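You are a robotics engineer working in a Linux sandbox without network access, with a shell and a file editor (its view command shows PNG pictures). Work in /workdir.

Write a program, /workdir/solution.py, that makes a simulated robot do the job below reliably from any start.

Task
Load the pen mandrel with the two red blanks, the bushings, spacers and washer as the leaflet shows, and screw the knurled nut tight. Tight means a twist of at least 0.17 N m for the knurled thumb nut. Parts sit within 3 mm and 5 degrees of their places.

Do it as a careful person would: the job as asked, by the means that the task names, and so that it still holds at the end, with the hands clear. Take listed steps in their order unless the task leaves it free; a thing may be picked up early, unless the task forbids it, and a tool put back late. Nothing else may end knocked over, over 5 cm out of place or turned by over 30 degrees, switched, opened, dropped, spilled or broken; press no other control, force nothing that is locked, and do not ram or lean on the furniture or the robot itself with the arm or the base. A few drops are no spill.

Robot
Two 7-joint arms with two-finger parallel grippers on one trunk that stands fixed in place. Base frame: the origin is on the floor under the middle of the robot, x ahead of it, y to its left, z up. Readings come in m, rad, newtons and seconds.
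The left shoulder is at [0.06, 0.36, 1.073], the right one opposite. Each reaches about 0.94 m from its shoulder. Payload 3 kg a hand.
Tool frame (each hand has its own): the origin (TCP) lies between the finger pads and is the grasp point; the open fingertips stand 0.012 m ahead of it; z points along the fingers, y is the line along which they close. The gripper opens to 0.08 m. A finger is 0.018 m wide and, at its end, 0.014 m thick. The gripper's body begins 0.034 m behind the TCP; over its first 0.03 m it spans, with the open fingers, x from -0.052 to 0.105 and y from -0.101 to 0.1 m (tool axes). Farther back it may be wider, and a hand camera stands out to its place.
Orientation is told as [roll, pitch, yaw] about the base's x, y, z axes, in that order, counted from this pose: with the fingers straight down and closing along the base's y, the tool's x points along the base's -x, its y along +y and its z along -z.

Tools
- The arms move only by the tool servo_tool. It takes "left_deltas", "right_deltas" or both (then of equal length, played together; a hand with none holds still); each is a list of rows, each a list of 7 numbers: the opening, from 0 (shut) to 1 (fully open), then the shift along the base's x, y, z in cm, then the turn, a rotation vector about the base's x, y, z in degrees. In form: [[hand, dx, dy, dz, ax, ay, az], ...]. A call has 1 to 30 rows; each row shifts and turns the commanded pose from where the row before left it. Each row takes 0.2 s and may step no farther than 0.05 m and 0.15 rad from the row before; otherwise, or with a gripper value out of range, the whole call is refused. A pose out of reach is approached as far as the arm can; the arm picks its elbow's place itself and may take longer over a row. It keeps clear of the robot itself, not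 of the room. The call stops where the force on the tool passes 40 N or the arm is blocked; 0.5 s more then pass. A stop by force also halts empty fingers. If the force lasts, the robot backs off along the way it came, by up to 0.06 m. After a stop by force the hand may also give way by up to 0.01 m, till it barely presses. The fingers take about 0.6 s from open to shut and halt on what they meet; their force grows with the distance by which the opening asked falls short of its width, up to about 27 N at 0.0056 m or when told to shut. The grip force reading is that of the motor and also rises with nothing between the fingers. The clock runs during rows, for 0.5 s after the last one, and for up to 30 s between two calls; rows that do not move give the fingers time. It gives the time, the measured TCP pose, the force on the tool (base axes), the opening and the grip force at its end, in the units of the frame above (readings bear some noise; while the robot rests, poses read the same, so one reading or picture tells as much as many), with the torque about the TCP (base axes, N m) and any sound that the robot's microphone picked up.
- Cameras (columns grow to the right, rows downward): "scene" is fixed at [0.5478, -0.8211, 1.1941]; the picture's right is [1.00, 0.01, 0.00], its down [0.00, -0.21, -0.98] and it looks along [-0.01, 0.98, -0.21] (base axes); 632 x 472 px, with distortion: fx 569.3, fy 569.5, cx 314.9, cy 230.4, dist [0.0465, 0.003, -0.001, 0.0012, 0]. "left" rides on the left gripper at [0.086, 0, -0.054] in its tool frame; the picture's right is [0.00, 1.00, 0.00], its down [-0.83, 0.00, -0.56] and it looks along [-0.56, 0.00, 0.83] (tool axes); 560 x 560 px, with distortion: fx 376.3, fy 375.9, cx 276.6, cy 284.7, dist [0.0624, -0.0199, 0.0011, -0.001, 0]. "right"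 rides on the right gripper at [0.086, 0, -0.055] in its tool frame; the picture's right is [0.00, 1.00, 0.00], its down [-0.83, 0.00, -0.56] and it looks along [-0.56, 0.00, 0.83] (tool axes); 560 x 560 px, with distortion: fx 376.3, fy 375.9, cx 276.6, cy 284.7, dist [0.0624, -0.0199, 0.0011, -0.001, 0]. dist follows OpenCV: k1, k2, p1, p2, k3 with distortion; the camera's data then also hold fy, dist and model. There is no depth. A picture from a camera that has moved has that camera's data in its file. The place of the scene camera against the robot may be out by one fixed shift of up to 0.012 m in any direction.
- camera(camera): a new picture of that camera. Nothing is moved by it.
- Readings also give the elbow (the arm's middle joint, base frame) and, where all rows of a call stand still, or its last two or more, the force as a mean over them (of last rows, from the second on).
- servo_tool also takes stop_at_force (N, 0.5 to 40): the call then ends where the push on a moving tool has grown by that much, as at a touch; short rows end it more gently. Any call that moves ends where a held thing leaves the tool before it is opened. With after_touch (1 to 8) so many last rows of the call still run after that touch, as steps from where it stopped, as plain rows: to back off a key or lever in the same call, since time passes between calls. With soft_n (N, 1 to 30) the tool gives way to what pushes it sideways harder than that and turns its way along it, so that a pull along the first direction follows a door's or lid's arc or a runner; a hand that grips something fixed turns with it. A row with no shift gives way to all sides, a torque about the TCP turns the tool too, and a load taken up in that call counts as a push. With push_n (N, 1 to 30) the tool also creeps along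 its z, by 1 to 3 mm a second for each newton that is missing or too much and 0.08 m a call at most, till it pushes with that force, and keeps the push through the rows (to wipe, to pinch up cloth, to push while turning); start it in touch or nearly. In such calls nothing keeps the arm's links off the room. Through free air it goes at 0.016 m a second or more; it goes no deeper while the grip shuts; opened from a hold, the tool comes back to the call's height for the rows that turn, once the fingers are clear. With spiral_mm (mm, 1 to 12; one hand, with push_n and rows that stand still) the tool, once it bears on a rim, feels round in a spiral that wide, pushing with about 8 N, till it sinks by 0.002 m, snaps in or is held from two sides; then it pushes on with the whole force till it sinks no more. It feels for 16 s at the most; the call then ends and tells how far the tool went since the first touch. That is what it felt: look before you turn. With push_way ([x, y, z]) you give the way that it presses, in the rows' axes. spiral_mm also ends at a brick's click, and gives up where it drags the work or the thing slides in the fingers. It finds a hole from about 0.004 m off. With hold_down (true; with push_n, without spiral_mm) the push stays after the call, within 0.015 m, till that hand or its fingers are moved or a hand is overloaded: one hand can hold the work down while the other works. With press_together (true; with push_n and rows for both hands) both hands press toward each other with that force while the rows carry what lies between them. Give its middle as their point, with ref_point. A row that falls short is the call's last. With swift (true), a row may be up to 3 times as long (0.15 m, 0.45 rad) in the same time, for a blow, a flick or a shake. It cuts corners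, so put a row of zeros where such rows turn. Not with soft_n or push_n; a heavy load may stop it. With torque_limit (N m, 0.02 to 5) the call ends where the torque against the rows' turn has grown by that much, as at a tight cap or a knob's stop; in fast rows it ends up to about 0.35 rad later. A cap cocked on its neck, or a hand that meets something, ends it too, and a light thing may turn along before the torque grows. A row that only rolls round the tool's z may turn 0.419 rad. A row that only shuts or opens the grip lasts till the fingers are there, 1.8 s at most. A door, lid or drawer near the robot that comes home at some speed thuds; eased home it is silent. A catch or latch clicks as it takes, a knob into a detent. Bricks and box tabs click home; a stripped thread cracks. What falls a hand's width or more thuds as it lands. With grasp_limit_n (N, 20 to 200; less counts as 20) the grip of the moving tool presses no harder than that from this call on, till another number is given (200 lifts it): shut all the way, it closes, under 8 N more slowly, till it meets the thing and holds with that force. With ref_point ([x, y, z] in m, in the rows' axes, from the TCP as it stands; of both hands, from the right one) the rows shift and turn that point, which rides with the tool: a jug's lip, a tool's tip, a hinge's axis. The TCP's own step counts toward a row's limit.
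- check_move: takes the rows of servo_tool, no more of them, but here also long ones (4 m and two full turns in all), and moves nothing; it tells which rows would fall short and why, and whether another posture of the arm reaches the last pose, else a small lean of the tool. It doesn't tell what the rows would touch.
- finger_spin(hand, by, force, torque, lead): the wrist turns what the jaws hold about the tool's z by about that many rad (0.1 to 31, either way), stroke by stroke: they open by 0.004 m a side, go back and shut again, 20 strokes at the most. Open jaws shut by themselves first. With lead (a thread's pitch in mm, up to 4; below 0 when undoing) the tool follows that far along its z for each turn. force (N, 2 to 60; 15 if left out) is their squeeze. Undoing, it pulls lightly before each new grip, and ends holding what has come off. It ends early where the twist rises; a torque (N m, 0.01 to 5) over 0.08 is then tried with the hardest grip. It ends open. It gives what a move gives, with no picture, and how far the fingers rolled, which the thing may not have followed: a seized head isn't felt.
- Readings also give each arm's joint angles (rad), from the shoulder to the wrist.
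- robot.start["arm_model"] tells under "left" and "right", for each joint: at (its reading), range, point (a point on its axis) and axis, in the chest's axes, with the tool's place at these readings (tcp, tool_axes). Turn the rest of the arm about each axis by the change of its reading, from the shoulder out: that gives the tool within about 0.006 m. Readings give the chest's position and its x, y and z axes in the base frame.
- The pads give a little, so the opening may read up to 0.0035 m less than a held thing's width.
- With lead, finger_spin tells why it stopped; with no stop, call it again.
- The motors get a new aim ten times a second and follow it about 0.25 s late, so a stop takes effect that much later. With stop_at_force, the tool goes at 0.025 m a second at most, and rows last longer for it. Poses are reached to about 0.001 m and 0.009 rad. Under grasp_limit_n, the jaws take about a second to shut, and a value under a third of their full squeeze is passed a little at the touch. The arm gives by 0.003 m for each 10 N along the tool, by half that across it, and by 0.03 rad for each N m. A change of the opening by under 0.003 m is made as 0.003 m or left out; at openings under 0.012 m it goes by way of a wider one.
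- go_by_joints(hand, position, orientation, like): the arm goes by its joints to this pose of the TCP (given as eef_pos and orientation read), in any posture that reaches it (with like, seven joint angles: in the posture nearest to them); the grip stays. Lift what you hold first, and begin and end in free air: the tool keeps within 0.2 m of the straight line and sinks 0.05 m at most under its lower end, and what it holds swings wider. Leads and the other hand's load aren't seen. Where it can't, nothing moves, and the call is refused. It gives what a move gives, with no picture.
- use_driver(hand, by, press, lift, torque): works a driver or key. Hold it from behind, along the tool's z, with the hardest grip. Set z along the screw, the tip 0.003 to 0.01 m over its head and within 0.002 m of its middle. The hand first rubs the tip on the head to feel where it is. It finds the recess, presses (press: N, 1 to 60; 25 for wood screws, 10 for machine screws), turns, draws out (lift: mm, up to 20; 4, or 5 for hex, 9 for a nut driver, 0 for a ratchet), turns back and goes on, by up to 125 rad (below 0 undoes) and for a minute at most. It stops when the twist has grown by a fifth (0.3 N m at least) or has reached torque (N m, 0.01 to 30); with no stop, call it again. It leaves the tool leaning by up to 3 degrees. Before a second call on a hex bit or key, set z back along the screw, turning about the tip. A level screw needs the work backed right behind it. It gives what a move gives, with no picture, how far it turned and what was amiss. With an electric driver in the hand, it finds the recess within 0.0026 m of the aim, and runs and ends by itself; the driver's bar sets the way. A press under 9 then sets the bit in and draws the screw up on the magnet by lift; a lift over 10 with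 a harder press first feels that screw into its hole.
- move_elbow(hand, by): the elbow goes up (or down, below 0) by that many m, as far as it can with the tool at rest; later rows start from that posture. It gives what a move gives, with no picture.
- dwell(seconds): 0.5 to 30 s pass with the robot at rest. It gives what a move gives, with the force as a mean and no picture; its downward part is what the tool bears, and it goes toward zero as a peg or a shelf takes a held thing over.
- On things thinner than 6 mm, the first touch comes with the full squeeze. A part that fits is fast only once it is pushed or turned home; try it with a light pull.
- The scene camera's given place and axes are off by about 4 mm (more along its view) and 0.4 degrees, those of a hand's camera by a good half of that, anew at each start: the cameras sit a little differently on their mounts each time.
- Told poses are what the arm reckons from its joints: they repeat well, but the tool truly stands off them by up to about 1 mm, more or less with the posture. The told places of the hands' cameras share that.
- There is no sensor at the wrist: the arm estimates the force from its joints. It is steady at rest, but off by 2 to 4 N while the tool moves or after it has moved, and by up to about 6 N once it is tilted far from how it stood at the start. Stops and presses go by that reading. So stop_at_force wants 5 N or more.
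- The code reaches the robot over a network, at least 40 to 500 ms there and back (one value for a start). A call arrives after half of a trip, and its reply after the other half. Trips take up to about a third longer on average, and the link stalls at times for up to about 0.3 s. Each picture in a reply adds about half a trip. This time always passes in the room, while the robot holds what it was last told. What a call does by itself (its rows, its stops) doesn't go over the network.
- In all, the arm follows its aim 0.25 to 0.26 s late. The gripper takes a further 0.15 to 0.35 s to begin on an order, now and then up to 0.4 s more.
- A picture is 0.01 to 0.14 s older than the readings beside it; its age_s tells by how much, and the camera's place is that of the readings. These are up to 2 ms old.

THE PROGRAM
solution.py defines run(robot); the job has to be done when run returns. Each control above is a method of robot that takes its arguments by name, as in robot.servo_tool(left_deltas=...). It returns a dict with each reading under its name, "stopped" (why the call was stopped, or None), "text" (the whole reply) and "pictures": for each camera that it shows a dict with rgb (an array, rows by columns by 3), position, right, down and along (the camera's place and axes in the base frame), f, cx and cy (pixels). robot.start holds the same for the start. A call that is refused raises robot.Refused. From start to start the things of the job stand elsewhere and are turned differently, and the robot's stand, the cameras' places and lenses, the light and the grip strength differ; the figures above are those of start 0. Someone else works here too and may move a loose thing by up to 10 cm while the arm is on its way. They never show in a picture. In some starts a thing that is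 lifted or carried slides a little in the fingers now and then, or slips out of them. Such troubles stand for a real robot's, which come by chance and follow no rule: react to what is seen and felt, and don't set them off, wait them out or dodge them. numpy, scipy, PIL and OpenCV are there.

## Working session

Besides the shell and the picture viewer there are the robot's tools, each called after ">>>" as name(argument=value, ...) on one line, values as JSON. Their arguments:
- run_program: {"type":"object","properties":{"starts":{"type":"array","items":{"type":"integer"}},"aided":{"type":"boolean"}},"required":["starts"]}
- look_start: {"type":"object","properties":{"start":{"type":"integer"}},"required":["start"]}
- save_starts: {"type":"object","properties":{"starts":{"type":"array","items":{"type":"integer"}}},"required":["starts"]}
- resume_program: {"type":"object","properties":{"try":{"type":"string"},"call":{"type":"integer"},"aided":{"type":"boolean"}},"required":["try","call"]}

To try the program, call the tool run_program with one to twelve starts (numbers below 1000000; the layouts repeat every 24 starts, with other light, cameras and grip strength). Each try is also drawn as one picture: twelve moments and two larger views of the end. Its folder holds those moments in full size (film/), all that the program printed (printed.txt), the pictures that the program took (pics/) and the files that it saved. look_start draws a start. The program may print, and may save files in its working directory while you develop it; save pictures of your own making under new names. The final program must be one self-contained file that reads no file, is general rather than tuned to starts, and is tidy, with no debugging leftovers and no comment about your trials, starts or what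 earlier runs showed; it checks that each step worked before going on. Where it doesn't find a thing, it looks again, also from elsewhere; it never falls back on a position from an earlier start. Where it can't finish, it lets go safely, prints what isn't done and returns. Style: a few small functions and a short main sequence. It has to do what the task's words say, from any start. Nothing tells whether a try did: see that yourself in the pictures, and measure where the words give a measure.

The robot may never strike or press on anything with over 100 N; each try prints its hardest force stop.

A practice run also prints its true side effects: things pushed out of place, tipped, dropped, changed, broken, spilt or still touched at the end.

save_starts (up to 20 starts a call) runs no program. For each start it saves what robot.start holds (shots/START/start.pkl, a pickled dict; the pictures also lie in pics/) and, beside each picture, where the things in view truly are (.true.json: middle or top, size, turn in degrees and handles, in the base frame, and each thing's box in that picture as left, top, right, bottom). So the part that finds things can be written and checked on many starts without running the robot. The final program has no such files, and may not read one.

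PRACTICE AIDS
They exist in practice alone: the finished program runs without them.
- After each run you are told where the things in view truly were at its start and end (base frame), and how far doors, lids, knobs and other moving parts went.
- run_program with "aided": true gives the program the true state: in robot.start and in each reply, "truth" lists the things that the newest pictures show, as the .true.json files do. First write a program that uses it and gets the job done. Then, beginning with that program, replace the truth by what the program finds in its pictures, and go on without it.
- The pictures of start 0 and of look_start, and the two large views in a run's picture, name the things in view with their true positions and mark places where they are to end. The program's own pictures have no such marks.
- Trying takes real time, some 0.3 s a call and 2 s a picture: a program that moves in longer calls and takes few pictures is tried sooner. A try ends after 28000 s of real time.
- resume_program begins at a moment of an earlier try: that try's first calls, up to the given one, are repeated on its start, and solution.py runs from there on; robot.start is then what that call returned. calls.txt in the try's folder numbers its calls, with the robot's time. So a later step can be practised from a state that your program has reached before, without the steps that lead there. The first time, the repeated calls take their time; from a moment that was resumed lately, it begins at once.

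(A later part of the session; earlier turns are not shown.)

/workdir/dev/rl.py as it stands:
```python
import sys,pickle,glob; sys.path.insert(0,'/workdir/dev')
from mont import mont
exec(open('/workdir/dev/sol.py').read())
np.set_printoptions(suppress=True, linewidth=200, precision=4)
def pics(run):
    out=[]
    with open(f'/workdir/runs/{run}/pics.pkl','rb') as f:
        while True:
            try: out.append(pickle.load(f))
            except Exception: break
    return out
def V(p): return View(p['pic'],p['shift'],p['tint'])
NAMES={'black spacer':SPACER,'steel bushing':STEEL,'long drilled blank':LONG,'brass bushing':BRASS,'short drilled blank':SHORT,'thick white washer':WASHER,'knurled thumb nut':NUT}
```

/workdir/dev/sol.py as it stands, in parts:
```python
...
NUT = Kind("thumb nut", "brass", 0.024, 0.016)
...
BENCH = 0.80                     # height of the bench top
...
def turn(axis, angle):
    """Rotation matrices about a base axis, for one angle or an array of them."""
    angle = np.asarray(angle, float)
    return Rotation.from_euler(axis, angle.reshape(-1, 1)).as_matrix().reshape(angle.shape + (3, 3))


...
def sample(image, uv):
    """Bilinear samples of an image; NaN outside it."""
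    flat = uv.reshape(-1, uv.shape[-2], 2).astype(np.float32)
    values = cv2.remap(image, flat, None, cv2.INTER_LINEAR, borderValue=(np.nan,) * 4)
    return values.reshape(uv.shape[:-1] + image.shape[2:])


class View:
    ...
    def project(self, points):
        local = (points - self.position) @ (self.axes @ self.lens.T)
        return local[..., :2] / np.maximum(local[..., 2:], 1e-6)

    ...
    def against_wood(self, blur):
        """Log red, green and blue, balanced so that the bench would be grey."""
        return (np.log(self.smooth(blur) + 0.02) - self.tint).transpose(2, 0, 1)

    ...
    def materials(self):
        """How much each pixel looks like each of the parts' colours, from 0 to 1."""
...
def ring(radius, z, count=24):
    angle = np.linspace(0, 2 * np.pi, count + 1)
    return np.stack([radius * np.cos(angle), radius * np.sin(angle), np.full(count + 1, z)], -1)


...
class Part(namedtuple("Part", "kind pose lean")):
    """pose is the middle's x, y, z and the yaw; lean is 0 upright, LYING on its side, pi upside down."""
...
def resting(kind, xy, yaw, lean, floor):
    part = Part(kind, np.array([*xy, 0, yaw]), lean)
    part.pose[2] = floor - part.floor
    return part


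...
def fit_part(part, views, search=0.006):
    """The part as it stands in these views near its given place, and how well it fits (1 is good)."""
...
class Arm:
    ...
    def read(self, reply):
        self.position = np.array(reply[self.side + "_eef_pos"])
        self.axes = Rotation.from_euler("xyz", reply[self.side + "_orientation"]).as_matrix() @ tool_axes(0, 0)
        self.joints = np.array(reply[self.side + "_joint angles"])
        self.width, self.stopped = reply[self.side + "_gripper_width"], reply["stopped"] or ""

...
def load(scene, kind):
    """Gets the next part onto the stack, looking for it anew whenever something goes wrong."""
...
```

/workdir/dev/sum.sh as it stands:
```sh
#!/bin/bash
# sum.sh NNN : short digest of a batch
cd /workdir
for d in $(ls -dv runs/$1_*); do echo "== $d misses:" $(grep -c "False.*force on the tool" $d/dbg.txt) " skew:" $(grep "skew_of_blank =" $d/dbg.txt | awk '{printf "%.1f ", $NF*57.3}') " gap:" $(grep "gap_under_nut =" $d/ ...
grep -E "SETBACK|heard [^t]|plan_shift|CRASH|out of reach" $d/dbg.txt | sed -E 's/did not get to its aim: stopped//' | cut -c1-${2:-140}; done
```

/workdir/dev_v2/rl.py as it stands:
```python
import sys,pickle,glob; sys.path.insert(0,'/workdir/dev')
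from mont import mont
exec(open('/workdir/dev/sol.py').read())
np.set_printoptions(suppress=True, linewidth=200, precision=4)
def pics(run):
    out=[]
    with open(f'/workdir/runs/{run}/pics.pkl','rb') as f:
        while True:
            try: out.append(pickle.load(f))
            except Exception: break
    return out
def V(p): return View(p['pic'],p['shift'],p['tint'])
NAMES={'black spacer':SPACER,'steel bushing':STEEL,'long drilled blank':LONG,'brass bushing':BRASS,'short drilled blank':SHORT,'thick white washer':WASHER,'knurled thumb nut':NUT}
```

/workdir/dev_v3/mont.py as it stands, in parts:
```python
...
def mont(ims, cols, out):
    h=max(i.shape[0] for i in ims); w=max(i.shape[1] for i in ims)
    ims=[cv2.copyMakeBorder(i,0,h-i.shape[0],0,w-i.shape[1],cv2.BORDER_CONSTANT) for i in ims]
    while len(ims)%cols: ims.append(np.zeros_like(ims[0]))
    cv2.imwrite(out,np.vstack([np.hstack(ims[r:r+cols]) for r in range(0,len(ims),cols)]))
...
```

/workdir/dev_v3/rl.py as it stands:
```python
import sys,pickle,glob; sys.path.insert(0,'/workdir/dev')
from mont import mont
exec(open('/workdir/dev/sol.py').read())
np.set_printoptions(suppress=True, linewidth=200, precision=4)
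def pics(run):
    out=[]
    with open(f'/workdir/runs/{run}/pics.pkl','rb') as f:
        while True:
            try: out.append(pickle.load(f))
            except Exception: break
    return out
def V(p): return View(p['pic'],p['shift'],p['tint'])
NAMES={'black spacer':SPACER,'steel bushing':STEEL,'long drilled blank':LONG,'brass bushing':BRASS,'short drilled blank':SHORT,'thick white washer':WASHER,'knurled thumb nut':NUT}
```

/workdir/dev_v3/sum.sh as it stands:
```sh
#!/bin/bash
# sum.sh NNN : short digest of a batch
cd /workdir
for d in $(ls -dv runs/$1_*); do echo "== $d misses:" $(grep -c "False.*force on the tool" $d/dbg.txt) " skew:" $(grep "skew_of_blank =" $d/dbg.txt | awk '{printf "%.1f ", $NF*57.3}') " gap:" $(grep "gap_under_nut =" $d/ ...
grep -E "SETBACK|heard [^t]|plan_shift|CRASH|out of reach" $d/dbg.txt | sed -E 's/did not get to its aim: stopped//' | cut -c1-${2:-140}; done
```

>>> run_program(starts=[120,121,122,123,124,125,126,127,128,129,130,131], aided=true)

```text
start 120: the program ran to its end; ended at 736 s after 307 calls; force stops 0; side effects: none; picture: runs/024_start120/film.png
truly, at the start (base frame, m): black spacer middle [0.657, -0.04, 0.807], turned 26.0 degrees; steel bushing middle [0.482, 0.14, 0.806], turned -26.0 degrees; long drilled blank middle [0.391, 0.193, 0.826], turned -122.0 degrees; brass bushing middle [0.718, -0.157, 0.806], turned 40.0 degrees; short drilled blank middle [0.437, 0.202, 0.819], turned 40.0 degrees; steel bushing middle [0.483, 0.08, 0.806], turned -52.0 degrees; black spacer middle [0.704, -0.064, 0.807], turned -155.0 degrees; thick white washer middle [0.528, 0.116, 0.804], turned -89.0 degrees; knurled thumb nut middle [0.631, -0.074, 0.808], turned -71.0 degrees
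truly, at the end (base frame, m): black spacer middle [0.601, 0.036, 0.987], turned 30.0 degrees; steel bushing middle [0.601, 0.036, 0.974], turned -56.0 degrees; long drilled blank middle [0.601, 0.036, 0.892], turned -135.0 degrees; brass bushing middle [0.601, 0.036, 0.924], turned 55.0 degrees; short drilled blank middle [0.601, 0.036, 0.949], turned 45.0 degrees; black spacer middle [0.601, 0.036, 0.847], turned -147.0 degrees; thick white washer middle [0.601, 0.036, 0.998], turned -99.0 degrees; knurled thumb nut middle [0.601, 0.036, 1.011], turned -82.0 degrees

start 121: the program ran to its end; ended at 965 s after 421 calls; force stops 0; side effects: none; picture: runs/024_start121/film.png
truly, at the start (base frame, m): black spacer middle [0.487, 0.032, 0.807], turned 89.0 degrees; steel bushing middle [0.4, 0.169, 0.806], turned -15.0 degrees; long drilled blank middle [0.507, 0.294, 0.826], turned -46.0 degrees; brass bushing middle [0.434, 0.259, 0.806], turned -65.0 degrees; short drilled blank middle [0.431, 0.128, 0.819], turned -159.0 degrees; steel bushing middle [0.298, 0.283, 0.806], turned 149.0 degrees; black spacer middle [0.624, 0.037, 0.807], turned -80.0 degrees; thick white washer middle [0.592, 0.019, 0.804], turned 22.0 degrees; knurled thumb nut middle [0.739, -0.178, 0.808], turned 135.0 degrees
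truly, at the end (base frame, m): black spacer middle [0.53, 0.106, 0.847], turned 101.0 degrees; steel bushing middle [0.53, 0.106, 0.86], turned -11.0 degrees; long drilled blank middle [0.53, 0.106, 0.892], turned -45.0 degrees; brass bushing middle [0.53, 0.106, 0.924], turned -76.0 degrees; short drilled blank middle [0.53, 0.106, 0.949], turned -135.0 degrees; steel bushing middle [0.53, 0.106, 0.974], turned 130.0 degrees; black spacer middle [0.53, 0.106, 0.987], turned -60.0 degrees; thick white washer middle [0.53, 0.106, 0.998], turned 36.0 degrees; knurled thumb nut middle [0.53, 0.106, 1.011], turned 63.0 degrees
truly, parts that move: start button slides from 0 (shut) to 4 (open) mm: -0 at the start, -0 to -0 on the way, -0 at the end; stop button slides from 0 (shut) to 4 (open) mm: -0 at the start, -0 to -0 on the way, -0 at the end; direction switch turns from 0 (shut) to 80 (open) degrees: 0 at the start, 0 to 0 on the way, 0 at the end; speed dial turns from 0 (shut) to 270 (open) degrees: 60 at the start, 60 to 60 on the way, 60 at the end
Trying again: the right hand did not get to its aim: stopped in row 12 (right hand): the held thing left the tool; the commanded pose is now the measured one
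Trying again: the thumb nut is no longer where it was

start 122: the program ran to its end; ended at 1090 s after 424 calls; force stops 0; side effects: none; picture: runs/024_start122/film.png
truly, at the start (base frame, m): black spacer middle [0.667, -0.019, 0.807], turned 100.0 degrees; steel bushing middle [0.5, 0.079, 0.806], turned 109.0 degrees; long drilled blank middle [0.521, 0.159, 0.826], turned 95.0 degrees; brass bushing middle [0.821, -0.172, 0.806], turned -173.0 degrees; short drilled blank middle [0.682, -0.08, 0.819], turned 28.0 degrees; steel bushing middle [0.43, 0.112, 0.806], turned 75.0 degrees; black spacer middle [0.783, -0.144, 0.807], turned -29.0 degrees; thick white washer middle [0.744, -0.063, 0.804], turned -143.0 degrees; knurled thumb nut middle [0.543, -0.014, 0.808], turned -107.0 degrees; mandrel leaflet middle [0.775, 0.126, 0.923], turned -42.0 degrees
truly, at the end (base frame, m): black spacer middle [0.601, 0.035, 0.987], turned 105.0 degrees; steel bushing middle [0.601, 0.035, 0.974], turned 100.0 degrees; long drilled blank middle [0.601, 0.036, 0.892], turned -134.0 degrees; brass bushing middle [0.601, 0.036, 0.924], turned -148.0 degrees; short drilled blank middle [0.601, 0.035, 0.949], turned 45.0 degrees; steel bushing middle [0.601, 0.036, 0.86], turned 58.0 degrees; black spacer middle [0.601, 0.036, 0.847], turned -32.0 degrees; thick white washer middle [0.601, 0.036, 0.998], turned -133.0 degrees; knurled thumb nut middle [0.601, 0.036, 1.011], turned -130.0 degrees
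truly, parts that move: start button slides from 0 (shut) to 4 (open) mm: -0 at the start, -0 to -0 on the way, -0 at the end
Trying again: the right hand did not get to its aim: stopped in row 4 (right hand): the held thing left the tool; the commanded pose is now the measured one
Trying again: the long blank is no longer where it was

start 123: the program ran to its end; ended at 2065 s after 546 calls; force stops 0; side effects: none; picture: runs/024_start123/film.png
truly, at the start (base frame, m): black spacer middle [0.774, -0.212, 0.807], turned 30.0 degrees; steel bushing middle [0.682, 0.255, 0.806], turned 84.0 degrees; long drilled blank middle [0.685, 0.199, 0.826], turned 144.0 degrees; brass bushing middle [0.764, -0.151, 0.806], turned 68.0 degrees; short drilled blank middle [0.741, -0.003, 0.819], turned 75.0 degrees; steel bushing middle [0.697, 0.005, 0.806], turned 129.0 degrees; black spacer middle [0.736, 0.209, 0.807], turned 94.0 degrees; thick white washer middle [0.683, 0.043, 0.804], turned 136.0 degrees; knurled thumb nut middle [0.719, -0.198, 0.808], turned 90.0 degrees
truly, at the end (base frame, m): black spacer middle [0.75, 0.1, 0.986], turned -43.0 degrees; long drilled blank middle [0.75, 0.1, 0.892], turned 169.0 degrees; brass bushing middle [0.75, 0.1, 0.924], turned 66.0 degrees; short drilled blank middle [0.75, 0.1, 0.949], turned 68.0 degrees; steel bushing middle [0.75, 0.1, 0.973], turned 68.0 degrees; black spacer middle [0.75, 0.1, 0.847], turned 75.0 degrees; thick white washer middle [0.75, 0.1, 0.998], turned 47.0 degrees; knurled thumb nut middle [0.751, 0.1, 1.01], turned -17.0 degrees
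truly, parts that move: start button slides from 0 (shut) to 4 (open) mm: -0 at the start, -0 to -0 on the way, -0 at the end; stop button slides from 0 (shut) to 4 (open) mm: -0 at the start, -0 to -0 on the way, -0 at the end; direction switch turns from 0 (shut) to 80 (open) degrees: 0 at the start, 0 to 0 on the way, 0 at the end; main switch turns from 0 (shut) to 90 (open) degrees: 90 at the start, 90 to 90 on the way, 90 at the end
Trying again: the short blank is no longer where it was
Trying again: the right hand did not get to its aim: stopped in row 4 (right hand): the held thing left the tool; the commanded pose is now the measured one
Trying again: the black spacer is no longer where it was
Trying again: the left hand did not get to its aim: stopped in row 12 (left hand): the held thing left the tool; the commanded pose is now the measured one
Trying again: the nut is not tight
Trying again: the nut is not tight
Not done: the nut is not tight. Still to be fitted: thumb nut

start 124: the program ran to its end; ended at 925 s after 318 calls; force stops 0; side effects: none; picture: runs/024_start124/film.png
truly, at the start (base frame, m): black spacer middle [0.851, -0.101, 0.807], turned 38.0 degrees; steel bushing middle [0.48, 0.164, 0.806], turned -136.0 degrees; long drilled blank middle [0.458, 0.236, 0.826], turned 166.0 degrees; brass bushing middle [0.526, 0.051, 0.806], turned -6.0 degrees; short drilled blank middle [0.586, 0.112, 0.819], turned -90.0 degrees; steel bushing middle [0.618, -0.004, 0.806], turned 130.0 degrees; black spacer middle [0.638, -0.04, 0.807], turned -88.0 degrees; thick white washer middle [0.583, 0.021, 0.804], turned -24.0 degrees; knurled thumb nut middle [0.772, -0.04, 0.808], turned -46.0 degrees
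truly, at the end (base frame, m): black spacer middle [0.672, 0.035, 0.987], turned 51.0 degrees; steel bushing middle [0.672, 0.035, 0.86], turned -136.0 degrees; long drilled blank middle [0.672, 0.035, 0.892], turned 44.0 degrees; brass bushing middle [0.672, 0.035, 0.924], turned -15.0 degrees; short drilled blank middle [0.672, 0.036, 0.949], turned -136.0 degrees; steel bushing middle [0.672, 0.035, 0.974], turned 133.0 degrees; black spacer middle [0.672, 0.035, 0.847], turned -57.0 degrees; thick white washer middle [0.672, 0.036, 0.998], turned -33.0 degrees; knurled thumb nut middle [0.672, 0.035, 1.011], turned -59.0 degrees
truly, parts that move: direction switch turns from 0 (shut) to 80 (open) degrees: 0 at the start, 0 to 0 on the way, 0 at the end

start 125: the program ran to its end; ended at 768 s after 313 calls; force stops 0; side effects: none; picture: runs/024_start125/film.png
truly, at the start (base frame, m): black spacer middle [0.701, -0.026, 0.807], turned 24.0 degrees; steel bushing middle [0.528, -0.009, 0.806], turned 142.0 degrees; long drilled blank middle [0.573, -0.046, 0.826], turned 117.0 degrees; brass bushing middle [0.654, -0.062, 0.806], turned -130.0 degrees; short drilled blank middle [0.477, 0.176, 0.819], turned -30.0 degrees; steel bushing middle [0.477, 0.106, 0.806], turned -100.0 degrees; black spacer middle [0.659, 0.014, 0.807], turned -120.0 degrees; thick white washer middle [0.789, -0.113, 0.804], turned -4.0 degrees; knurled thumb nut middle [0.717, -0.07, 0.808], turned 54.0 degrees
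truly, at the end (base frame, m): black spacer middle [0.566, 0.071, 0.847], turned 45.0 degrees; steel bushing middle [0.566, 0.071, 0.974], turned 133.0 degrees; long drilled blank middle [0.566, 0.071, 0.892], turned 135.0 degrees; brass bushing middle [0.566, 0.071, 0.924], turned -123.0 degrees; short drilled blank middle [0.566, 0.071, 0.949], turned -45.0 degrees; steel bushing middle [0.566, 0.071, 0.86], turned -100.0 degrees; black spacer middle [0.566, 0.071, 0.987], turned -110.0 degrees; thick white washer middle [0.566, 0.071, 0.998], turned -17.0 degrees; knurled thumb nut middle [0.566, 0.071, 1.011], turned 41.0 degrees
truly, parts that move: start button slides from 0 (shut) to 4 (open) mm: -0 at the start, -0 to -0 on the way, -0 at the end; lathe spindle turns from 0 (shut) to 360 (open) degrees: 0 at the start, 0 to 0 on the way, 0 at the end; stop button slides from 0 (shut) to 4 (open) mm: -0 at the start, -0 to -0 on the way, -0 at the end; direction switch turns from 0 (shut) to 80 (open) degrees: 0 at the start, 0 to 0 on the way, 0 at the end; speed dial turns from 0 (shut) to 270 (open) degrees: 60 at the start, 60 to 60 on the way, 60 at the end

start 126: the program ran to its end; ended at 1132 s after 514 calls; force stops 0; side effects: none; picture: runs/024_start126/film.png
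truly, at the start (base frame, m): black spacer middle [0.806, -0.267, 0.807], turned -76.0 degrees; steel bushing middle [0.584, 0.26, 0.806], turned -174.0 degrees; long drilled blank middle [0.574, 0.087, 0.826], turned 10.0 degrees; brass bushing middle [0.751, -0.134, 0.806], turned -138.0 degrees; short drilled blank middle [0.448, 0.129, 0.819], turned -172.0 degrees; steel bushing middle [0.521, 0.066, 0.806], turned 43.0 degrees; black spacer middle [0.802, -0.102, 0.807], turned 40.0 degrees; thick white washer middle [0.74, -0.19, 0.804], turned 13.0 degrees; knurled thumb nut middle [0.65, -0.126, 0.808], turned -52.0 degrees
truly, at the end (base frame, m): black spacer middle [0.636, 0.0, 0.847], turned -56.0 degrees; long drilled blank middle [0.636, 0.0, 0.892], turned -46.0 degrees; short drilled blank middle [0.636, 0.0, 0.949], turned 135.0 degrees; steel bushing middle [0.636, 0.0, 0.974], turned 28.0 degrees; black spacer middle [0.636, 0.0, 0.987], turned 59.0 degrees; thick white washer middle [0.636, 0.0, 0.998], turned -80.0 degrees; knurled thumb nut middle [0.636, 0.0, 1.011], turned -104.0 degrees
truly, parts that move: start button slides from 0 (shut) to 4 (open) mm: -0 at the start, -0 to -0 on the way, -0 at the end; stop button slides from 0 (shut) to 4 (open) mm: -0 at the start, -0 to -0 on the way, -0 at the end; direction switch turns from 0 (shut) to 80 (open) degrees: 0 at the start, 0 to 0 on the way, 0 at the end; speed dial turns from 0 (shut) to 270 (open) degrees: 60 at the start, 60 to 60 on the way, 60 at the end; main switch turns from 0 (shut) to 90 (open) degrees: 90 at the start, 90 to 90 on the way, 90 at the end
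Trying again: the right hand did not get to its aim: stopped in row 11 (right hand): the held thing left the tool; the commanded pose is now the measured one
Trying again: the right hand did not get to its aim: stopped in row 5 (right hand): the held thing left the tool; the commanded pose is now the measured one
Trying again: the thumb nut did not go onto the shaft

start 127: the program ran to its end; ended at 938 s after 337 calls; force stops 0; side effects: none; picture: runs/024_start127/film.png
truly, at the start (base frame, m): black spacer middle [0.634, 0.031, 0.807], turned -104.0 degrees; steel bushing middle [0.532, -0.015, 0.806], turned 79.0 degrees; long drilled blank middle [0.485, 0.043, 0.826], turned -99.0 degrees; brass bushing middle [0.436, 0.15, 0.806], turned -31.0 degrees; short drilled blank middle [0.421, 0.359, 0.819], turned -143.0 degrees; steel bushing middle [0.465, 0.166, 0.806], turned 133.0 degrees; black spacer middle [0.626, -0.052, 0.807], turned -80.0 degrees; thick white washer middle [0.414, 0.198, 0.804], turned 96.0 degrees; knurled thumb nut middle [0.586, 0.025, 0.808], turned -129.0 degrees
truly, at the end (base frame, m): black spacer middle [0.53, 0.106, 0.987], turned -94.0 degrees; steel bushing middle [0.53, 0.106, 0.86], turned 90.0 degrees; long drilled blank middle [0.53, 0.106, 0.892], turned -135.0 degrees; brass bushing middle [0.53, 0.106, 0.924], turned -43.0 degrees; short drilled blank middle [0.53, 0.106, 0.949], turned -136.0 degrees; steel bushing middle [0.53, 0.106, 0.974], turned 136.0 degrees; black spacer middle [0.53, 0.106, 0.847], turned -64.0 degrees; thick white washer middle [0.53, 0.106, 0.998], turned 86.0 degrees; knurled thumb nut middle [0.53, 0.106, 1.011], turned -144.0 degrees
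truly, parts that move: start button slides from 0 (shut) to 4 (open) mm: -0 at the start, -0 to -0 on the way, -0 at the end; stop button slides from 0 (shut) to 4 (open) mm: -0 at the start, -0 to -0 on the way, -0 at the end; direction switch turns from 0 (shut) to 80 (open) degrees: 0 at the start, 0 to 0 on the way, 0 at the end

start 128: the program ran to its end; ended at 930 s after 377 calls; force stops 0; side effects: none; picture: runs/024_start128/film.png
truly, at the start (base frame, m): black spacer middle [0.68, -0.031, 0.807], turned 18.0 degrees; steel bushing middle [0.566, 0.052, 0.806], turned 113.0 degrees; long drilled blank middle [0.521, 0.218, 0.826], turned -170.0 degrees; brass bushing middle [0.728, -0.084, 0.806], turned -149.0 degrees; short drilled blank middle [0.506, 0.128, 0.819], turned -139.0 degrees; black spacer middle [0.73, -0.019, 0.807], turned -24.0 degrees; thick white washer middle [0.792, -0.056, 0.804], turned -158.0 degrees; knurled thumb nut middle [0.82, -0.219, 0.808], turned 53.0 degrees
truly, at the end (base frame, m): black spacer middle [0.636, 0.071, 0.847], turned 35.0 degrees; steel bushing middle [0.636, 0.071, 0.974], turned 122.0 degrees; long drilled blank middle [0.637, 0.071, 0.892], turned -137.0 degrees; brass bushing middle [0.636, 0.071, 0.924], turned 58.0 degrees; short drilled blank middle [0.636, 0.071, 0.949], turned -134.0 degrees; steel bushing middle [0.636, 0.071, 0.86], turned -100.0 degrees; black spacer middle [0.636, 0.071, 0.987], turned -9.0 degrees; thick white washer middle [0.636, 0.071, 0.998], turned -136.0 degrees; knurled thumb nut middle [0.636, 0.071, 1.011], turned 43.0 degrees
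truly, parts that move: direction switch turns from 0 (shut) to 80 (open) degrees: 0 at the start, 0 to 0 on the way, 0 at the end
Trying again: the right hand did not get to its aim: stopped in row 4 (right hand): the held thing left the tool; the commanded pose is now the measured one

start 129: the program ran to its end; ended at 806 s after 316 calls; force stops 0; side effects: none; picture: runs/024_start129/film.png
truly, at the start (base frame, m): black spacer middle [0.715, -0.22, 0.807], turned -123.0 degrees; steel bushing middle [0.374, 0.248, 0.806], turned 47.0 degrees; long drilled blank middle [0.37, 0.186, 0.826], turned -79.0 degrees; brass bushing middle [0.666, -0.175, 0.806], turned 49.0 degrees; short drilled blank middle [0.423, 0.133, 0.819], turned 81.0 degrees; steel bushing middle [0.432, 0.29, 0.806], turned 42.0 degrees; black spacer middle [0.454, -0.008, 0.807], turned 81.0 degrees; thick white washer middle [0.421, 0.057, 0.804], turned 62.0 degrees; knurled thumb nut middle [0.678, -0.116, 0.808], turned 142.0 degrees
truly, at the end (base frame, m): black spacer middle [0.53, 0.036, 0.987], turned -88.0 degrees; steel bushing middle [0.53, 0.036, 0.974], turned 33.0 degrees; long drilled blank middle [0.53, 0.036, 0.892], turned -46.0 degrees; brass bushing middle [0.53, 0.035, 0.924], turned 81.0 degrees; short drilled blank middle [0.53, 0.036, 0.949], turned 45.0 degrees; steel bushing middle [0.53, 0.036, 0.86], turned 11.0 degrees; black spacer middle [0.53, 0.036, 0.847], turned 110.0 degrees; thick white washer middle [0.53, 0.035, 0.998], turned 52.0 degrees; knurled thumb nut middle [0.53, 0.036, 1.011], turned 144.0 degrees
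truly, parts that move: start button slides from 0 (shut) to 4 (open) mm: -0 at the start, -0 to -0 on the way, -0 at the end; stop button slides from 0 (shut) to 4 (open) mm: -0 at the start, -0 to -0 on the way, -0 at the end

start 130: the program ran to its end; ended at 881 s after 346 calls; force stops 0; side effects: none; picture: runs/024_start130/film.png
truly, at the start (base frame, m): black spacer middle [0.655, -0.225, 0.807], turned -162.0 degrees; steel bushing middle [0.517, -0.14, 0.806], turned 135.0 degrees; long drilled blank middle [0.504, -0.027, 0.826], turned -85.0 degrees; brass bushing middle [0.738, -0.229, 0.806], turned 73.0 degrees; short drilled blank middle [0.572, -0.18, 0.819], turned -176.0 degrees; steel bushing middle [0.377, 0.09, 0.806], turned -101.0 degrees; black spacer middle [0.836, -0.273, 0.807], turned 53.0 degrees; thick white washer middle [0.451, -0.067, 0.804], turned 57.0 degrees; knurled thumb nut middle [0.675, -0.161, 0.808], turned -32.0 degrees
truly, at the end (base frame, m): black spacer middle [0.565, -0.071, 0.847], turned -146.0 degrees; steel bushing middle [0.566, -0.071, 0.974], turned 134.0 degrees; long drilled blank middle [0.566, -0.071, 0.892], turned -135.0 degrees; brass bushing middle [0.566, -0.071, 0.924], turned 95.0 degrees; short drilled blank middle [0.566, -0.071, 0.949], turned -136.0 degrees; steel bushing middle [0.566, -0.071, 0.86], turned -122.0 degrees; black spacer middle [0.566, -0.071, 0.987], turned 73.0 degrees; thick white washer middle [0.566, -0.071, 0.998], turned 49.0 degrees; knurled thumb nut middle [0.566, -0.07, 1.011], turned -31.0 degrees
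truly, parts that move: start button slides from 0 (shut) to 4 (open) mm: -0 at the start, -0 to -0 on the way, -0 at the end
Trying again: the thumb nut is no longer where it was

start 131: the program ran to its end; ended at 811 s after 306 calls; force stops 0; side effects: none; picture: runs/024_start131/film.png
truly, at the start (base frame, m): black spacer middle [0.839, -0.105, 0.807], turned 87.0 degrees; steel bushing middle [0.786, -0.033, 0.806], turned 140.0 degrees; long drilled blank middle [0.553, 0.224, 0.826], turned 55.0 degrees; brass bushing middle [0.545, 0.152, 0.806], turned -47.0 degrees; short drilled blank middle [0.532, 0.259, 0.819], turned -46.0 degrees; steel bushing middle [0.605, 0.295, 0.806], turned 100.0 degrees; black spacer middle [0.755, -0.062, 0.807], turned 141.0 degrees; thick white washer middle [0.718, -0.026, 0.804], turned -22.0 degrees; knurled thumb nut middle [0.577, 0.123, 0.808], turned 11.0 degrees
truly, at the end (base frame, m): black spacer middle [0.707, 0.071, 0.987], turned 97.0 degrees; steel bushing middle [0.707, 0.071, 0.86], turned 11.0 degrees; long drilled blank middle [0.707, 0.071, 0.892], turned 48.0 degrees; brass bushing middle [0.707, 0.071, 0.924], turned -55.0 degrees; short drilled blank middle [0.707, 0.071, 0.949], turned -46.0 degrees; steel bushing middle [0.707, 0.071, 0.974], turned 80.0 degrees; black spacer middle [0.707, 0.071, 0.847], turned 146.0 degrees; thick white washer middle [0.707, 0.071, 0.998], turned -12.0 degrees; knurled thumb nut middle [0.707, 0.071, 1.011], turned -13.0 degrees
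```

```bash
cd /workdir; dev/sum.sh 024 135 | grep -A0 "^==" | cut -c1-330; grep -E "spin|tighten|gap_under" runs/024_start123/dbg.txt | cut -c1-230 | head -14
```

```text
== runs/024_start120 misses: 0  skew: 1.3 0.3  gap: 0.006 0.000  spin: 17.628 - 15.708 - 4.538 T 0.017 T 0.035 T
== runs/024_start121 misses: 0  skew: 0.0 -0.9  gap: 0.006 0.000  spin: 17.453 - 15.708 - 4.555 T 0.017 T 0.0 T
--
== runs/024_start122 misses: 2  skew: 1.0 -2.5 0.9  gap: 0.006 0.000  spin: 17.628 - 15.708 - 4.538 T 0.035 T 0.017 T
--
== runs/024_start123 misses: 3  skew: -1.5 -0.6  gap: -0.002 -0.002 -0.002  spin: 17.977 - 15.708 - 15.708 - 15.708 - 1.501 - 17.977 - 15.708 - 15.708 - 15.708 - 1.501 - 17.977 - 15.708 - 15.708 - 15.708 - 1.501 -
--
== runs/024_start124 misses: 0  skew: 30.8 -0.5 0.3  gap: 0.006 0.000  spin: 17.802 - 15.708 - 3.927 T 0.017 T 0.017 T
== runs/024_start125 misses: 0  skew: -0.0 3.7 -1.4  gap: 0.006 0.000  spin: 17.628 - 15.533 - 4.538 T 0.017 T 0.017 T
== runs/024_start126 misses: 22  skew: -1.7 -0.5  gap: 0.006 0.000  spin: 17.802 - 15.708 - 4.363 T 0.035 T 0.017 T
--
== runs/024_start127 misses: 4  skew: -34.0 -0.6 1.8  gap: 0.005 -0.001  spin: 17.453 - 15.708 - 4.538 T 0.384 T 0.017 T
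== runs/024_start128 misses: 0  skew: -1.4 2.3 1.0  gap: 0.006 0.000  spin: 17.802 - 15.533 - 4.66 T 0.017 T 0.0 T
--
== runs/024_start129 misses: 0  skew: -1.0 -1.4  gap: 0.006 0.000  spin: 17.453 - 15.708 - 4.555 T 0.035 T 0.017 T
== runs/024_start130 misses: 0  skew: -0.6 -1.9  gap: 0.006 0.000  spin: 17.628 - 15.708 - 4.538 T 0.017 T 0.017 T
--
== runs/024_start131 misses: 2  skew: 1.4 -0.6  gap: 0.005 -0.001  spin: 17.628 - 15.708 - 4.538 T 0.017 T 0.017 T
[485 1107.2] > tighten ()
[491 1115.8]   gap_under_nut = -0.002
[499 1199.0]    spin [0.75, 0.1005, 1.0144] [-0.009, 0.012, 2.435] 17.977 [-0.15, -0.08, 0.17] [0.6, 1.6, -0.4] None
[500 1264.8]    spin [0.7508, 0.1002, 1.0168] [-0.004, 0.019, 2.431] 15.708 [-0.11, 0.07, 0.2] [1.7, 1.5, -2.0] None
[501 1331.0]    spin [0.7507, 0.0994, 1.0175] [0.004, 0.023, 2.412] 15.708 [-0.13, 0.12, 0.22] [2.0, 0.9, 0.0] None
[502 1396.8]    spin [0.7499, 0.0998, 1.0201] [0.003, 0.026, 2.402] 15.708 [-0.17, 0.28, 0.22] [2.8, 1.1, 0.4] None
[503 1419.0]    spin [0.7499, 0.1, 1.0209] [0.018, 0.019, 2.991] 1.501 [-0.04, 0.1, 0.03] [1.5, 0.0, -0.3] None
[503 1419.0] SETBACK in tighten the nut is not tight
[503 1419.0] > tighten ()
[511 1433.3]   gap_under_nut = -0.002
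[519 1516.4]    spin [0.75, 0.1001, 1.0139] [-0.009, 0.003, 2.437] 17.977 [-0.25, 0.21, 0.21] [2.3, 1.2, -0.7] None
[520 1582.3]    spin [0.7503, 0.0996, 1.015] [-0.009, 0.007, 2.426] 15.708 [0.05, 0.16, 0.19] [2.0, -0.8, 2.2] None
[521 1648.2]    spin [0.7499, 0.0998, 1.0149] [0.0, 0.007, 2.421] 15.708 [-0.23, 0.3, 0.11] [2.6, 1.0, -2.3] None
[522 1714.4]    spin [0.75, 0.0998, 1.0157] [0.007, 0.014, 2.409] 15.708 [-0.26, -0.05, 0.03] [-0.6, 1.3, -0.4] None
```

```bash
cd /workdir && awk '/approach \(<thumb nut/{f=1} f' runs/024_start123/dbg.txt | grep -vE "spin|find_parts = \(\)" | head -44 | cut -c1-165 | tail -32; cat > tmp/f.py <<'E'
exec(open('dev/rl.py').read())
P=pics('024_start123'); ims=[]
for p in P:
    if 440<p['n']<512:
        print(p['n'],p['tag'][:12],[(t['name'][:5],t['centre'],t['tilt']) for t in p['truth'] if t['name'].startswith('knur')])
        if p['n']>465 and len(ims)<5:
            v=V(p); c=v.project(np.array([.75,.1,1.015])); M=np.array([[1.3,0,140-1.3*c[0]],[0,1.3,140-1.3*c[1]]]); ims.append(cv2.warpAffine(v.rgb,M,(280,280))[...,::-1])
mont(ims,5,'tmp/f.png')
E
python3 tmp/f.py | tail -12
```

```text
[416 951.3] > on_stack (thumb nut)
[423 961.1]   on_stack = False
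[451 1013.0]   find_parts = ((1.169 <thumb nut [0.7419 0.0266 0.808 ] 0.0 lean 180>) (0.596 <steel bushing [ 0.641  -0.2888  0.806 ] 116.5 lean 90>) (0.596 <steel bu
[451 1013.0]   plan_shift = (<thumb nut [0.7419 0.0266 0.808 ] 0.0 lean 180> <right h80 t22 s0.1 m-2.9> <right h215 t-49 s0.6 m8.2> <thumb nut [ 0.74  -0.042  0.812]
[451 1013.0] > approach (<thumb nut [0.7419 0.0266 0.808 ] 0.0 lean 180> <right h80 t22 s0.1 m-2.9>)
[458 1041.4]   fit_part = (<thumb nut [0.744  0.0278 0.808 ] 0.0 lean 180> 1.135)
[460 1045.2]   fit_part = (<thumb nut [0.7442 0.0284 0.808 ] 0.0 lean 180> 0.932)
[460 1045.2]   identify = (<thumb nut [0.7432 0.0244 0.808 ] 0.0 lean 0> 1.088)
[460 1045.2]   approach = <thumb nut [0.7432 0.0244 0.808 ] 0.0 lean 0>
[460 1045.2] > approach (<thumb nut [0.7432 0.0244 0.808 ] 0.0 lean 0> <right h80 t20 s0.1 m2.5>)
[464 1062.3]   fit_part = (<thumb nut [0.7433 0.0243 0.808 ] 0.0 lean 0> 1.126)
[466 1066.2]   fit_part = (<thumb nut [0.743  0.0238 0.808 ] 0.0 lean 0> 1.027)
[466 1066.2]   identify = (<thumb nut [0.7432 0.0242 0.808 ] 0.0 lean 0> 1.074)
[468 1070.7]   fit_part = (<thumb nut [0.7432 0.0244 0.808 ] 0.0 lean 0> 0.976)
[468 1070.7]   approach = <thumb nut [0.7432 0.0244 0.808 ] 0.0 lean 0>
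[468 1070.7] > pick (<thumb nut [0.7432 0.0244 0.808 ] 0.0 lean 0> <right h80 t20 s0.1 m2.5>)
[470 1074.7]   pick = [0.0014 0.     0.0072]
[470 1074.7] > thread (<right h75 t20 s0.1 m11.0> thumb nut [0.0014 0.     0.0072])
[472 1077.4]    TRUE held knurled thumb nut [-1.2 -0.7  8.3] tilt 180 w 0.0241
[472 1077.4]    move right True [0.7494 0.0983 1.0444] err [-0.1 -0.2  0.1] [-1.6, -2.9, -1.7] 
[473 1081.5]    move right False [0.7493 0.0982 1.0305] err [-0.2 -0.3  8.2] [-0.7, 0.0, 0.7] row 14 (right hand): the force on the tool changed by as much as
[474 1083.0]    move right True [0.7497 0.0983 1.0368] err [ 0.4  0.1 -0.7] [-1.3, -0.2, -2.3] 
[475 1085.9]    move right True [0.749  0.097  1.0232] err [-0.1 -0.1  0.9] [-2.7, -0.5, 0.1] 
[476 1087.4]   thread = None
[476 1087.4] > on_stack (thumb nut)
[485 1107.2]   on_stack = True
[485 1107.2] > tighten ()
[491 1115.8]   gap_under_nut = -0.002
[503 1419.0] SETBACK in tighten the nut is not tight
[503 1419.0] > tighten ()
[511 1433.3]   gap_under_nut = -0.002
[523 1737.0] SETBACK in tighten the nut is not tight
458 approach (<t []
460 approach (<t []
464 approach (<t []
466 approach (<t []
468 approach (<t []
472 thread (<rig [('knurl', [0.751, 0.102, 1.037], 180)]
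483 on_stack (th [('knurl', [0.75, 0.1, 1.01], 180)]
485 on_stack (th [('knurl', [0.75, 0.1, 1.01], 180)]
489 tighten () [('knurl', [0.75, 0.1, 1.01], 180)]
491 tighten () [('knurl', [0.75, 0.1, 1.01], 180)]
509 tighten () [('knurl', [0.751, 0.1, 1.01], 180)]
511 tighten () [('knurl', [0.751, 0.1, 1.01], 180)]
```

View /workdir/tmp/f.png

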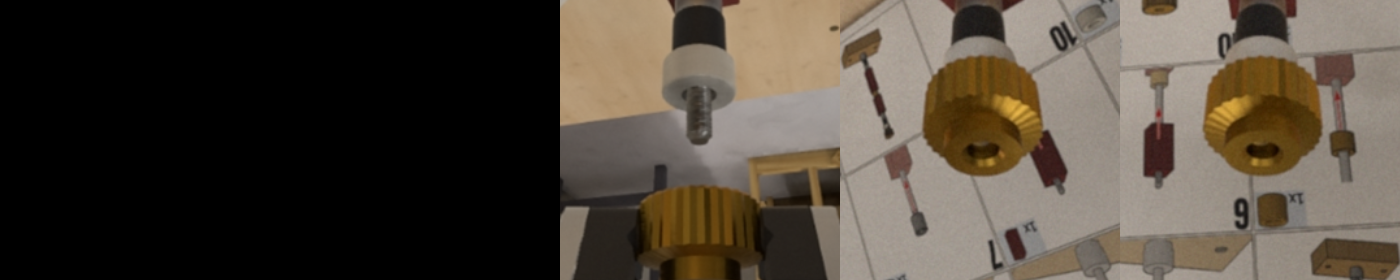

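```bash
cd /workdir; cat > tmp/f.py <<'E'
exec(open('dev/rl.py').read())
P=pics('024_start123'); ims=[]
for p in P:
    if p['n'] in (458,460,468):
        v=V(p); pt=np.array([.743,.026,.808]); c=v.project(pt); s=np.linalg.norm(pt-v.position)*11; M=np.array([[s,0,110-s*c[0]],[0,s,110-s*c[1]]])
        ims+=[cv2.warpAffine(v.rgb,M,(220,220))[...,::-1],cv2.cvtColor(cv2.warpAffine((v.materials['brass']*255).astype(np.uint8),M,(220,220)),8)]
        r,g,b=v.against_wood(1); print([float(sample(g-b,v.project(np.array([q])))[0].round(2)) for q in ([.743,.017,.806],[.743,.03,.816],[.765,.045,.812],[.765,.06,.825])])
mont(ims,6,'tmp/f.png')
E
python3 tmp/f.py
```

```text
[1.0499999523162842, 1.0299999713897705, 0.23000000417232513, 0.17000000178813934]
[1.4299999475479126, 0.8600000143051147, 0.2800000011920929, 0.1599999964237213]
[1.440000057220459, 0.7599999904632568, 0.28999999165534973, 0.12999999523162842]
```

View /workdir/tmp/f.png

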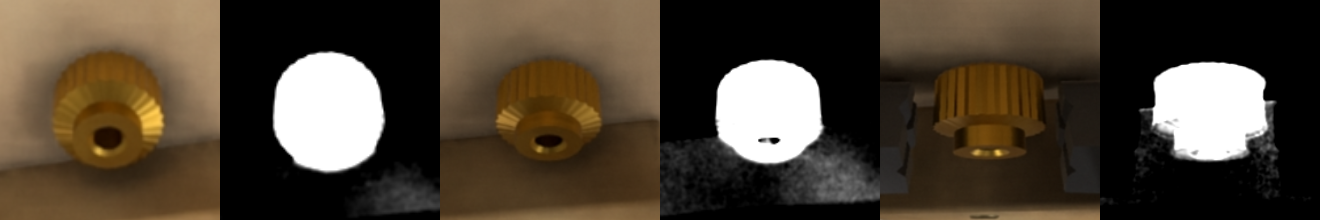

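```bash
cd /workdir && cat > dev/t_nut.py <<'E'
exec(open('dev/rl.py').read())
import re,os
if not os.path.exists('tmp/nuts.pkl'):
    C=[]
    for d in sorted(glob.glob('runs/018_*')+glob.glob('runs/02[04]_*')):
        P=pics(d[5:])
        for l in open(d+'/dbg.txt'):
            m=re.search(r'> pick \(.*?<thumb nut \[([^\]]*)\] (\S+) lean (\d+)',l) if d[5:8]=='018' else re.search(r'approach = <thumb nut \[([^\]]*)\] (\S+) lean (\d+)',l)
            if not m: continue
            n=int(l[1:].split()[0]); ps=[p for p in P if (n<p['n']<=n+14 and p['tag'].startswith('pick') if d[5:8]=='018' else n-5<p['n']<=n)][:3]
            xyz=np.array(m[1].split(),float); t=[t['tilt'] for p in P if abs(p['n']-n)<16 for t in p['truth'] if t['name'].startswith('knur') and np.linalg.norm(t['centre']-xyz)<.01]
            if d.endswith('123') and n>450: t=[180]
            if len(ps)==3 and t: C.append((d,n,xyz,t[0],ps))
    pickle.dump(C,open('tmp/nuts.pkl','wb'))
C=pickle.load(open('tmp/nuts.pkl','rb'))
C=[c for c in C if c[3]>20]+[c for c in C if c[3]<20][:6]
C=[c[:4]+([V(p) for p in c[4]],) for c in C]
print([c[3] for c in C])
def model(neck,knurl):
    def rims(self):
        return np.array([ring(.012,.008),ring(.012,.008-knurl),ring(neck,-.008)])@turn('y',self.lean).T
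    Part.rims=rims
for neck,knurl in eval(sys.argv[1]):
    model(neck/1000,knurl/1000); R=[]
    for d,n,xyz,t,vs in C:
        if 20<t<160: continue
        row=[]
        for w in (vs[:2],vs):
            a,b=(fit_part(resting(NUT,xyz[:2],0,l,BENCH),w,0.006)[1] for l in ((0,np.pi) if t<90 else (np.pi,0))); row+=[a,a-b]
        R.append([t]+row)
    R=np.array(R); u=R[:,0]>90
    print(neck,knurl,'down',R[u,1:].mean(0).round(2),R[u,1:].min(0).round(2),'up',R[~u,1:].mean(0).round(2),R[~u,1:].min(0).round(2))
E
python3 dev/t_nut.py "[(8,10.5),(7,10.5),(6.5,10.5),(6,10.5),(7,9),(6.5,9),(6.5,10),(6.5,8)]"
```

```text
[90, 180, 180, 180, 180, 180, 180, 180, 180, 90, 90, 90, 0, 0, 0, 0, 0, 0]
8 10.5 down [1.39 0.41 1.2  0.32] [1.11 0.04 0.99 0.01] up [1.46 0.61 1.35 0.56] [1.45 0.57 1.23 0.45]
7 10.5 down [1.3  0.32 1.15 0.29] [ 1.   -0.03  0.92 -0.02] up [1.46 0.64 1.34 0.61] [1.45 0.59 1.23 0.49]
6.5 10.5 down [1.25 0.27 1.12 0.26] [ 1.02  0.    0.88 -0.04] up [1.46 0.64 1.34 0.58] [1.44 0.59 1.22 0.48]
6 10.5 down [1.23 0.26 1.09 0.25] [ 1.   -0.02  0.88 -0.03] up [1.46 0.64 1.33 0.57] [1.43 0.59 1.21 0.47]
7 9 down [1.18 0.25 1.09 0.26] [ 0.93 -0.01  0.85 -0.01] up [1.38 0.68 1.27 0.6 ] [1.34 0.64 1.17 0.51]
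6.5 9 down [1.08 0.15 1.04 0.23] [ 0.97  0.04  0.83 -0.  ] up [1.37 0.67 1.26 0.62] [1.33 0.65 1.15 0.51]
6.5 10 down [1.21 0.24 1.09 0.25] [ 1.01  0.02  0.85 -0.05] up [1.44 0.66 1.32 0.59] [1.41 0.57 1.22 0.52]
6.5 8 down [1.09 0.2  1.01 0.23] [0.93 0.1  0.81 0.03] up [1.3  0.61 1.2  0.61] [1.27 0.44 1.09 0.49]
```

```bash
cd /workdir && ls dev && cat dev/build.sh && wc -l dev/p*.py
```

```text
base.py
build.sh
crops.py
debug.py
ed.py
mont.py
names.py
p1.py
p2.py
p3.py
p4.py
p5.py
p6.py
res.sh
rl.py
sol.py
sum.sh
t_aim.py
t_cal.py
t_conf.py
t_cramp.py
t_held.py
t_lean.py
t_lean2.py
t_nut.py
t_parts.py
t_plan.py
t_stack.py
t_survey.py
util.py
v1
x1.py
x_lay.py
x_resume.py
#!/bin/bash
# build.sh [debug [skip]] [extra file]
cd /workdir; cat dev/p1.py dev/p2.py dev/p3.py dev/p4.py dev/p5.py dev/p6.py 2>/dev/null > dev/sol.py; cp dev/sol.py solution.py
if [ "$1" = debug ]; then cat dev/debug.py >> solution.py; [ "$2" = skip ] && echo "SKIP_SPIN = True" >> solution.py || echo "SKIP_SPIN = False" >> solution.py; [ -n "$3" ] && cat $3 >> solution.py; fi
python3 -m py_compile solution.py && wc -l solution.py
python3 dev/names.py
  218 dev/p1.py
  109 dev/p2.py
  176 dev/p3.py
  211 dev/p4.py
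  264 dev/p5.py
  219 dev/p6.py
 1197 total
```

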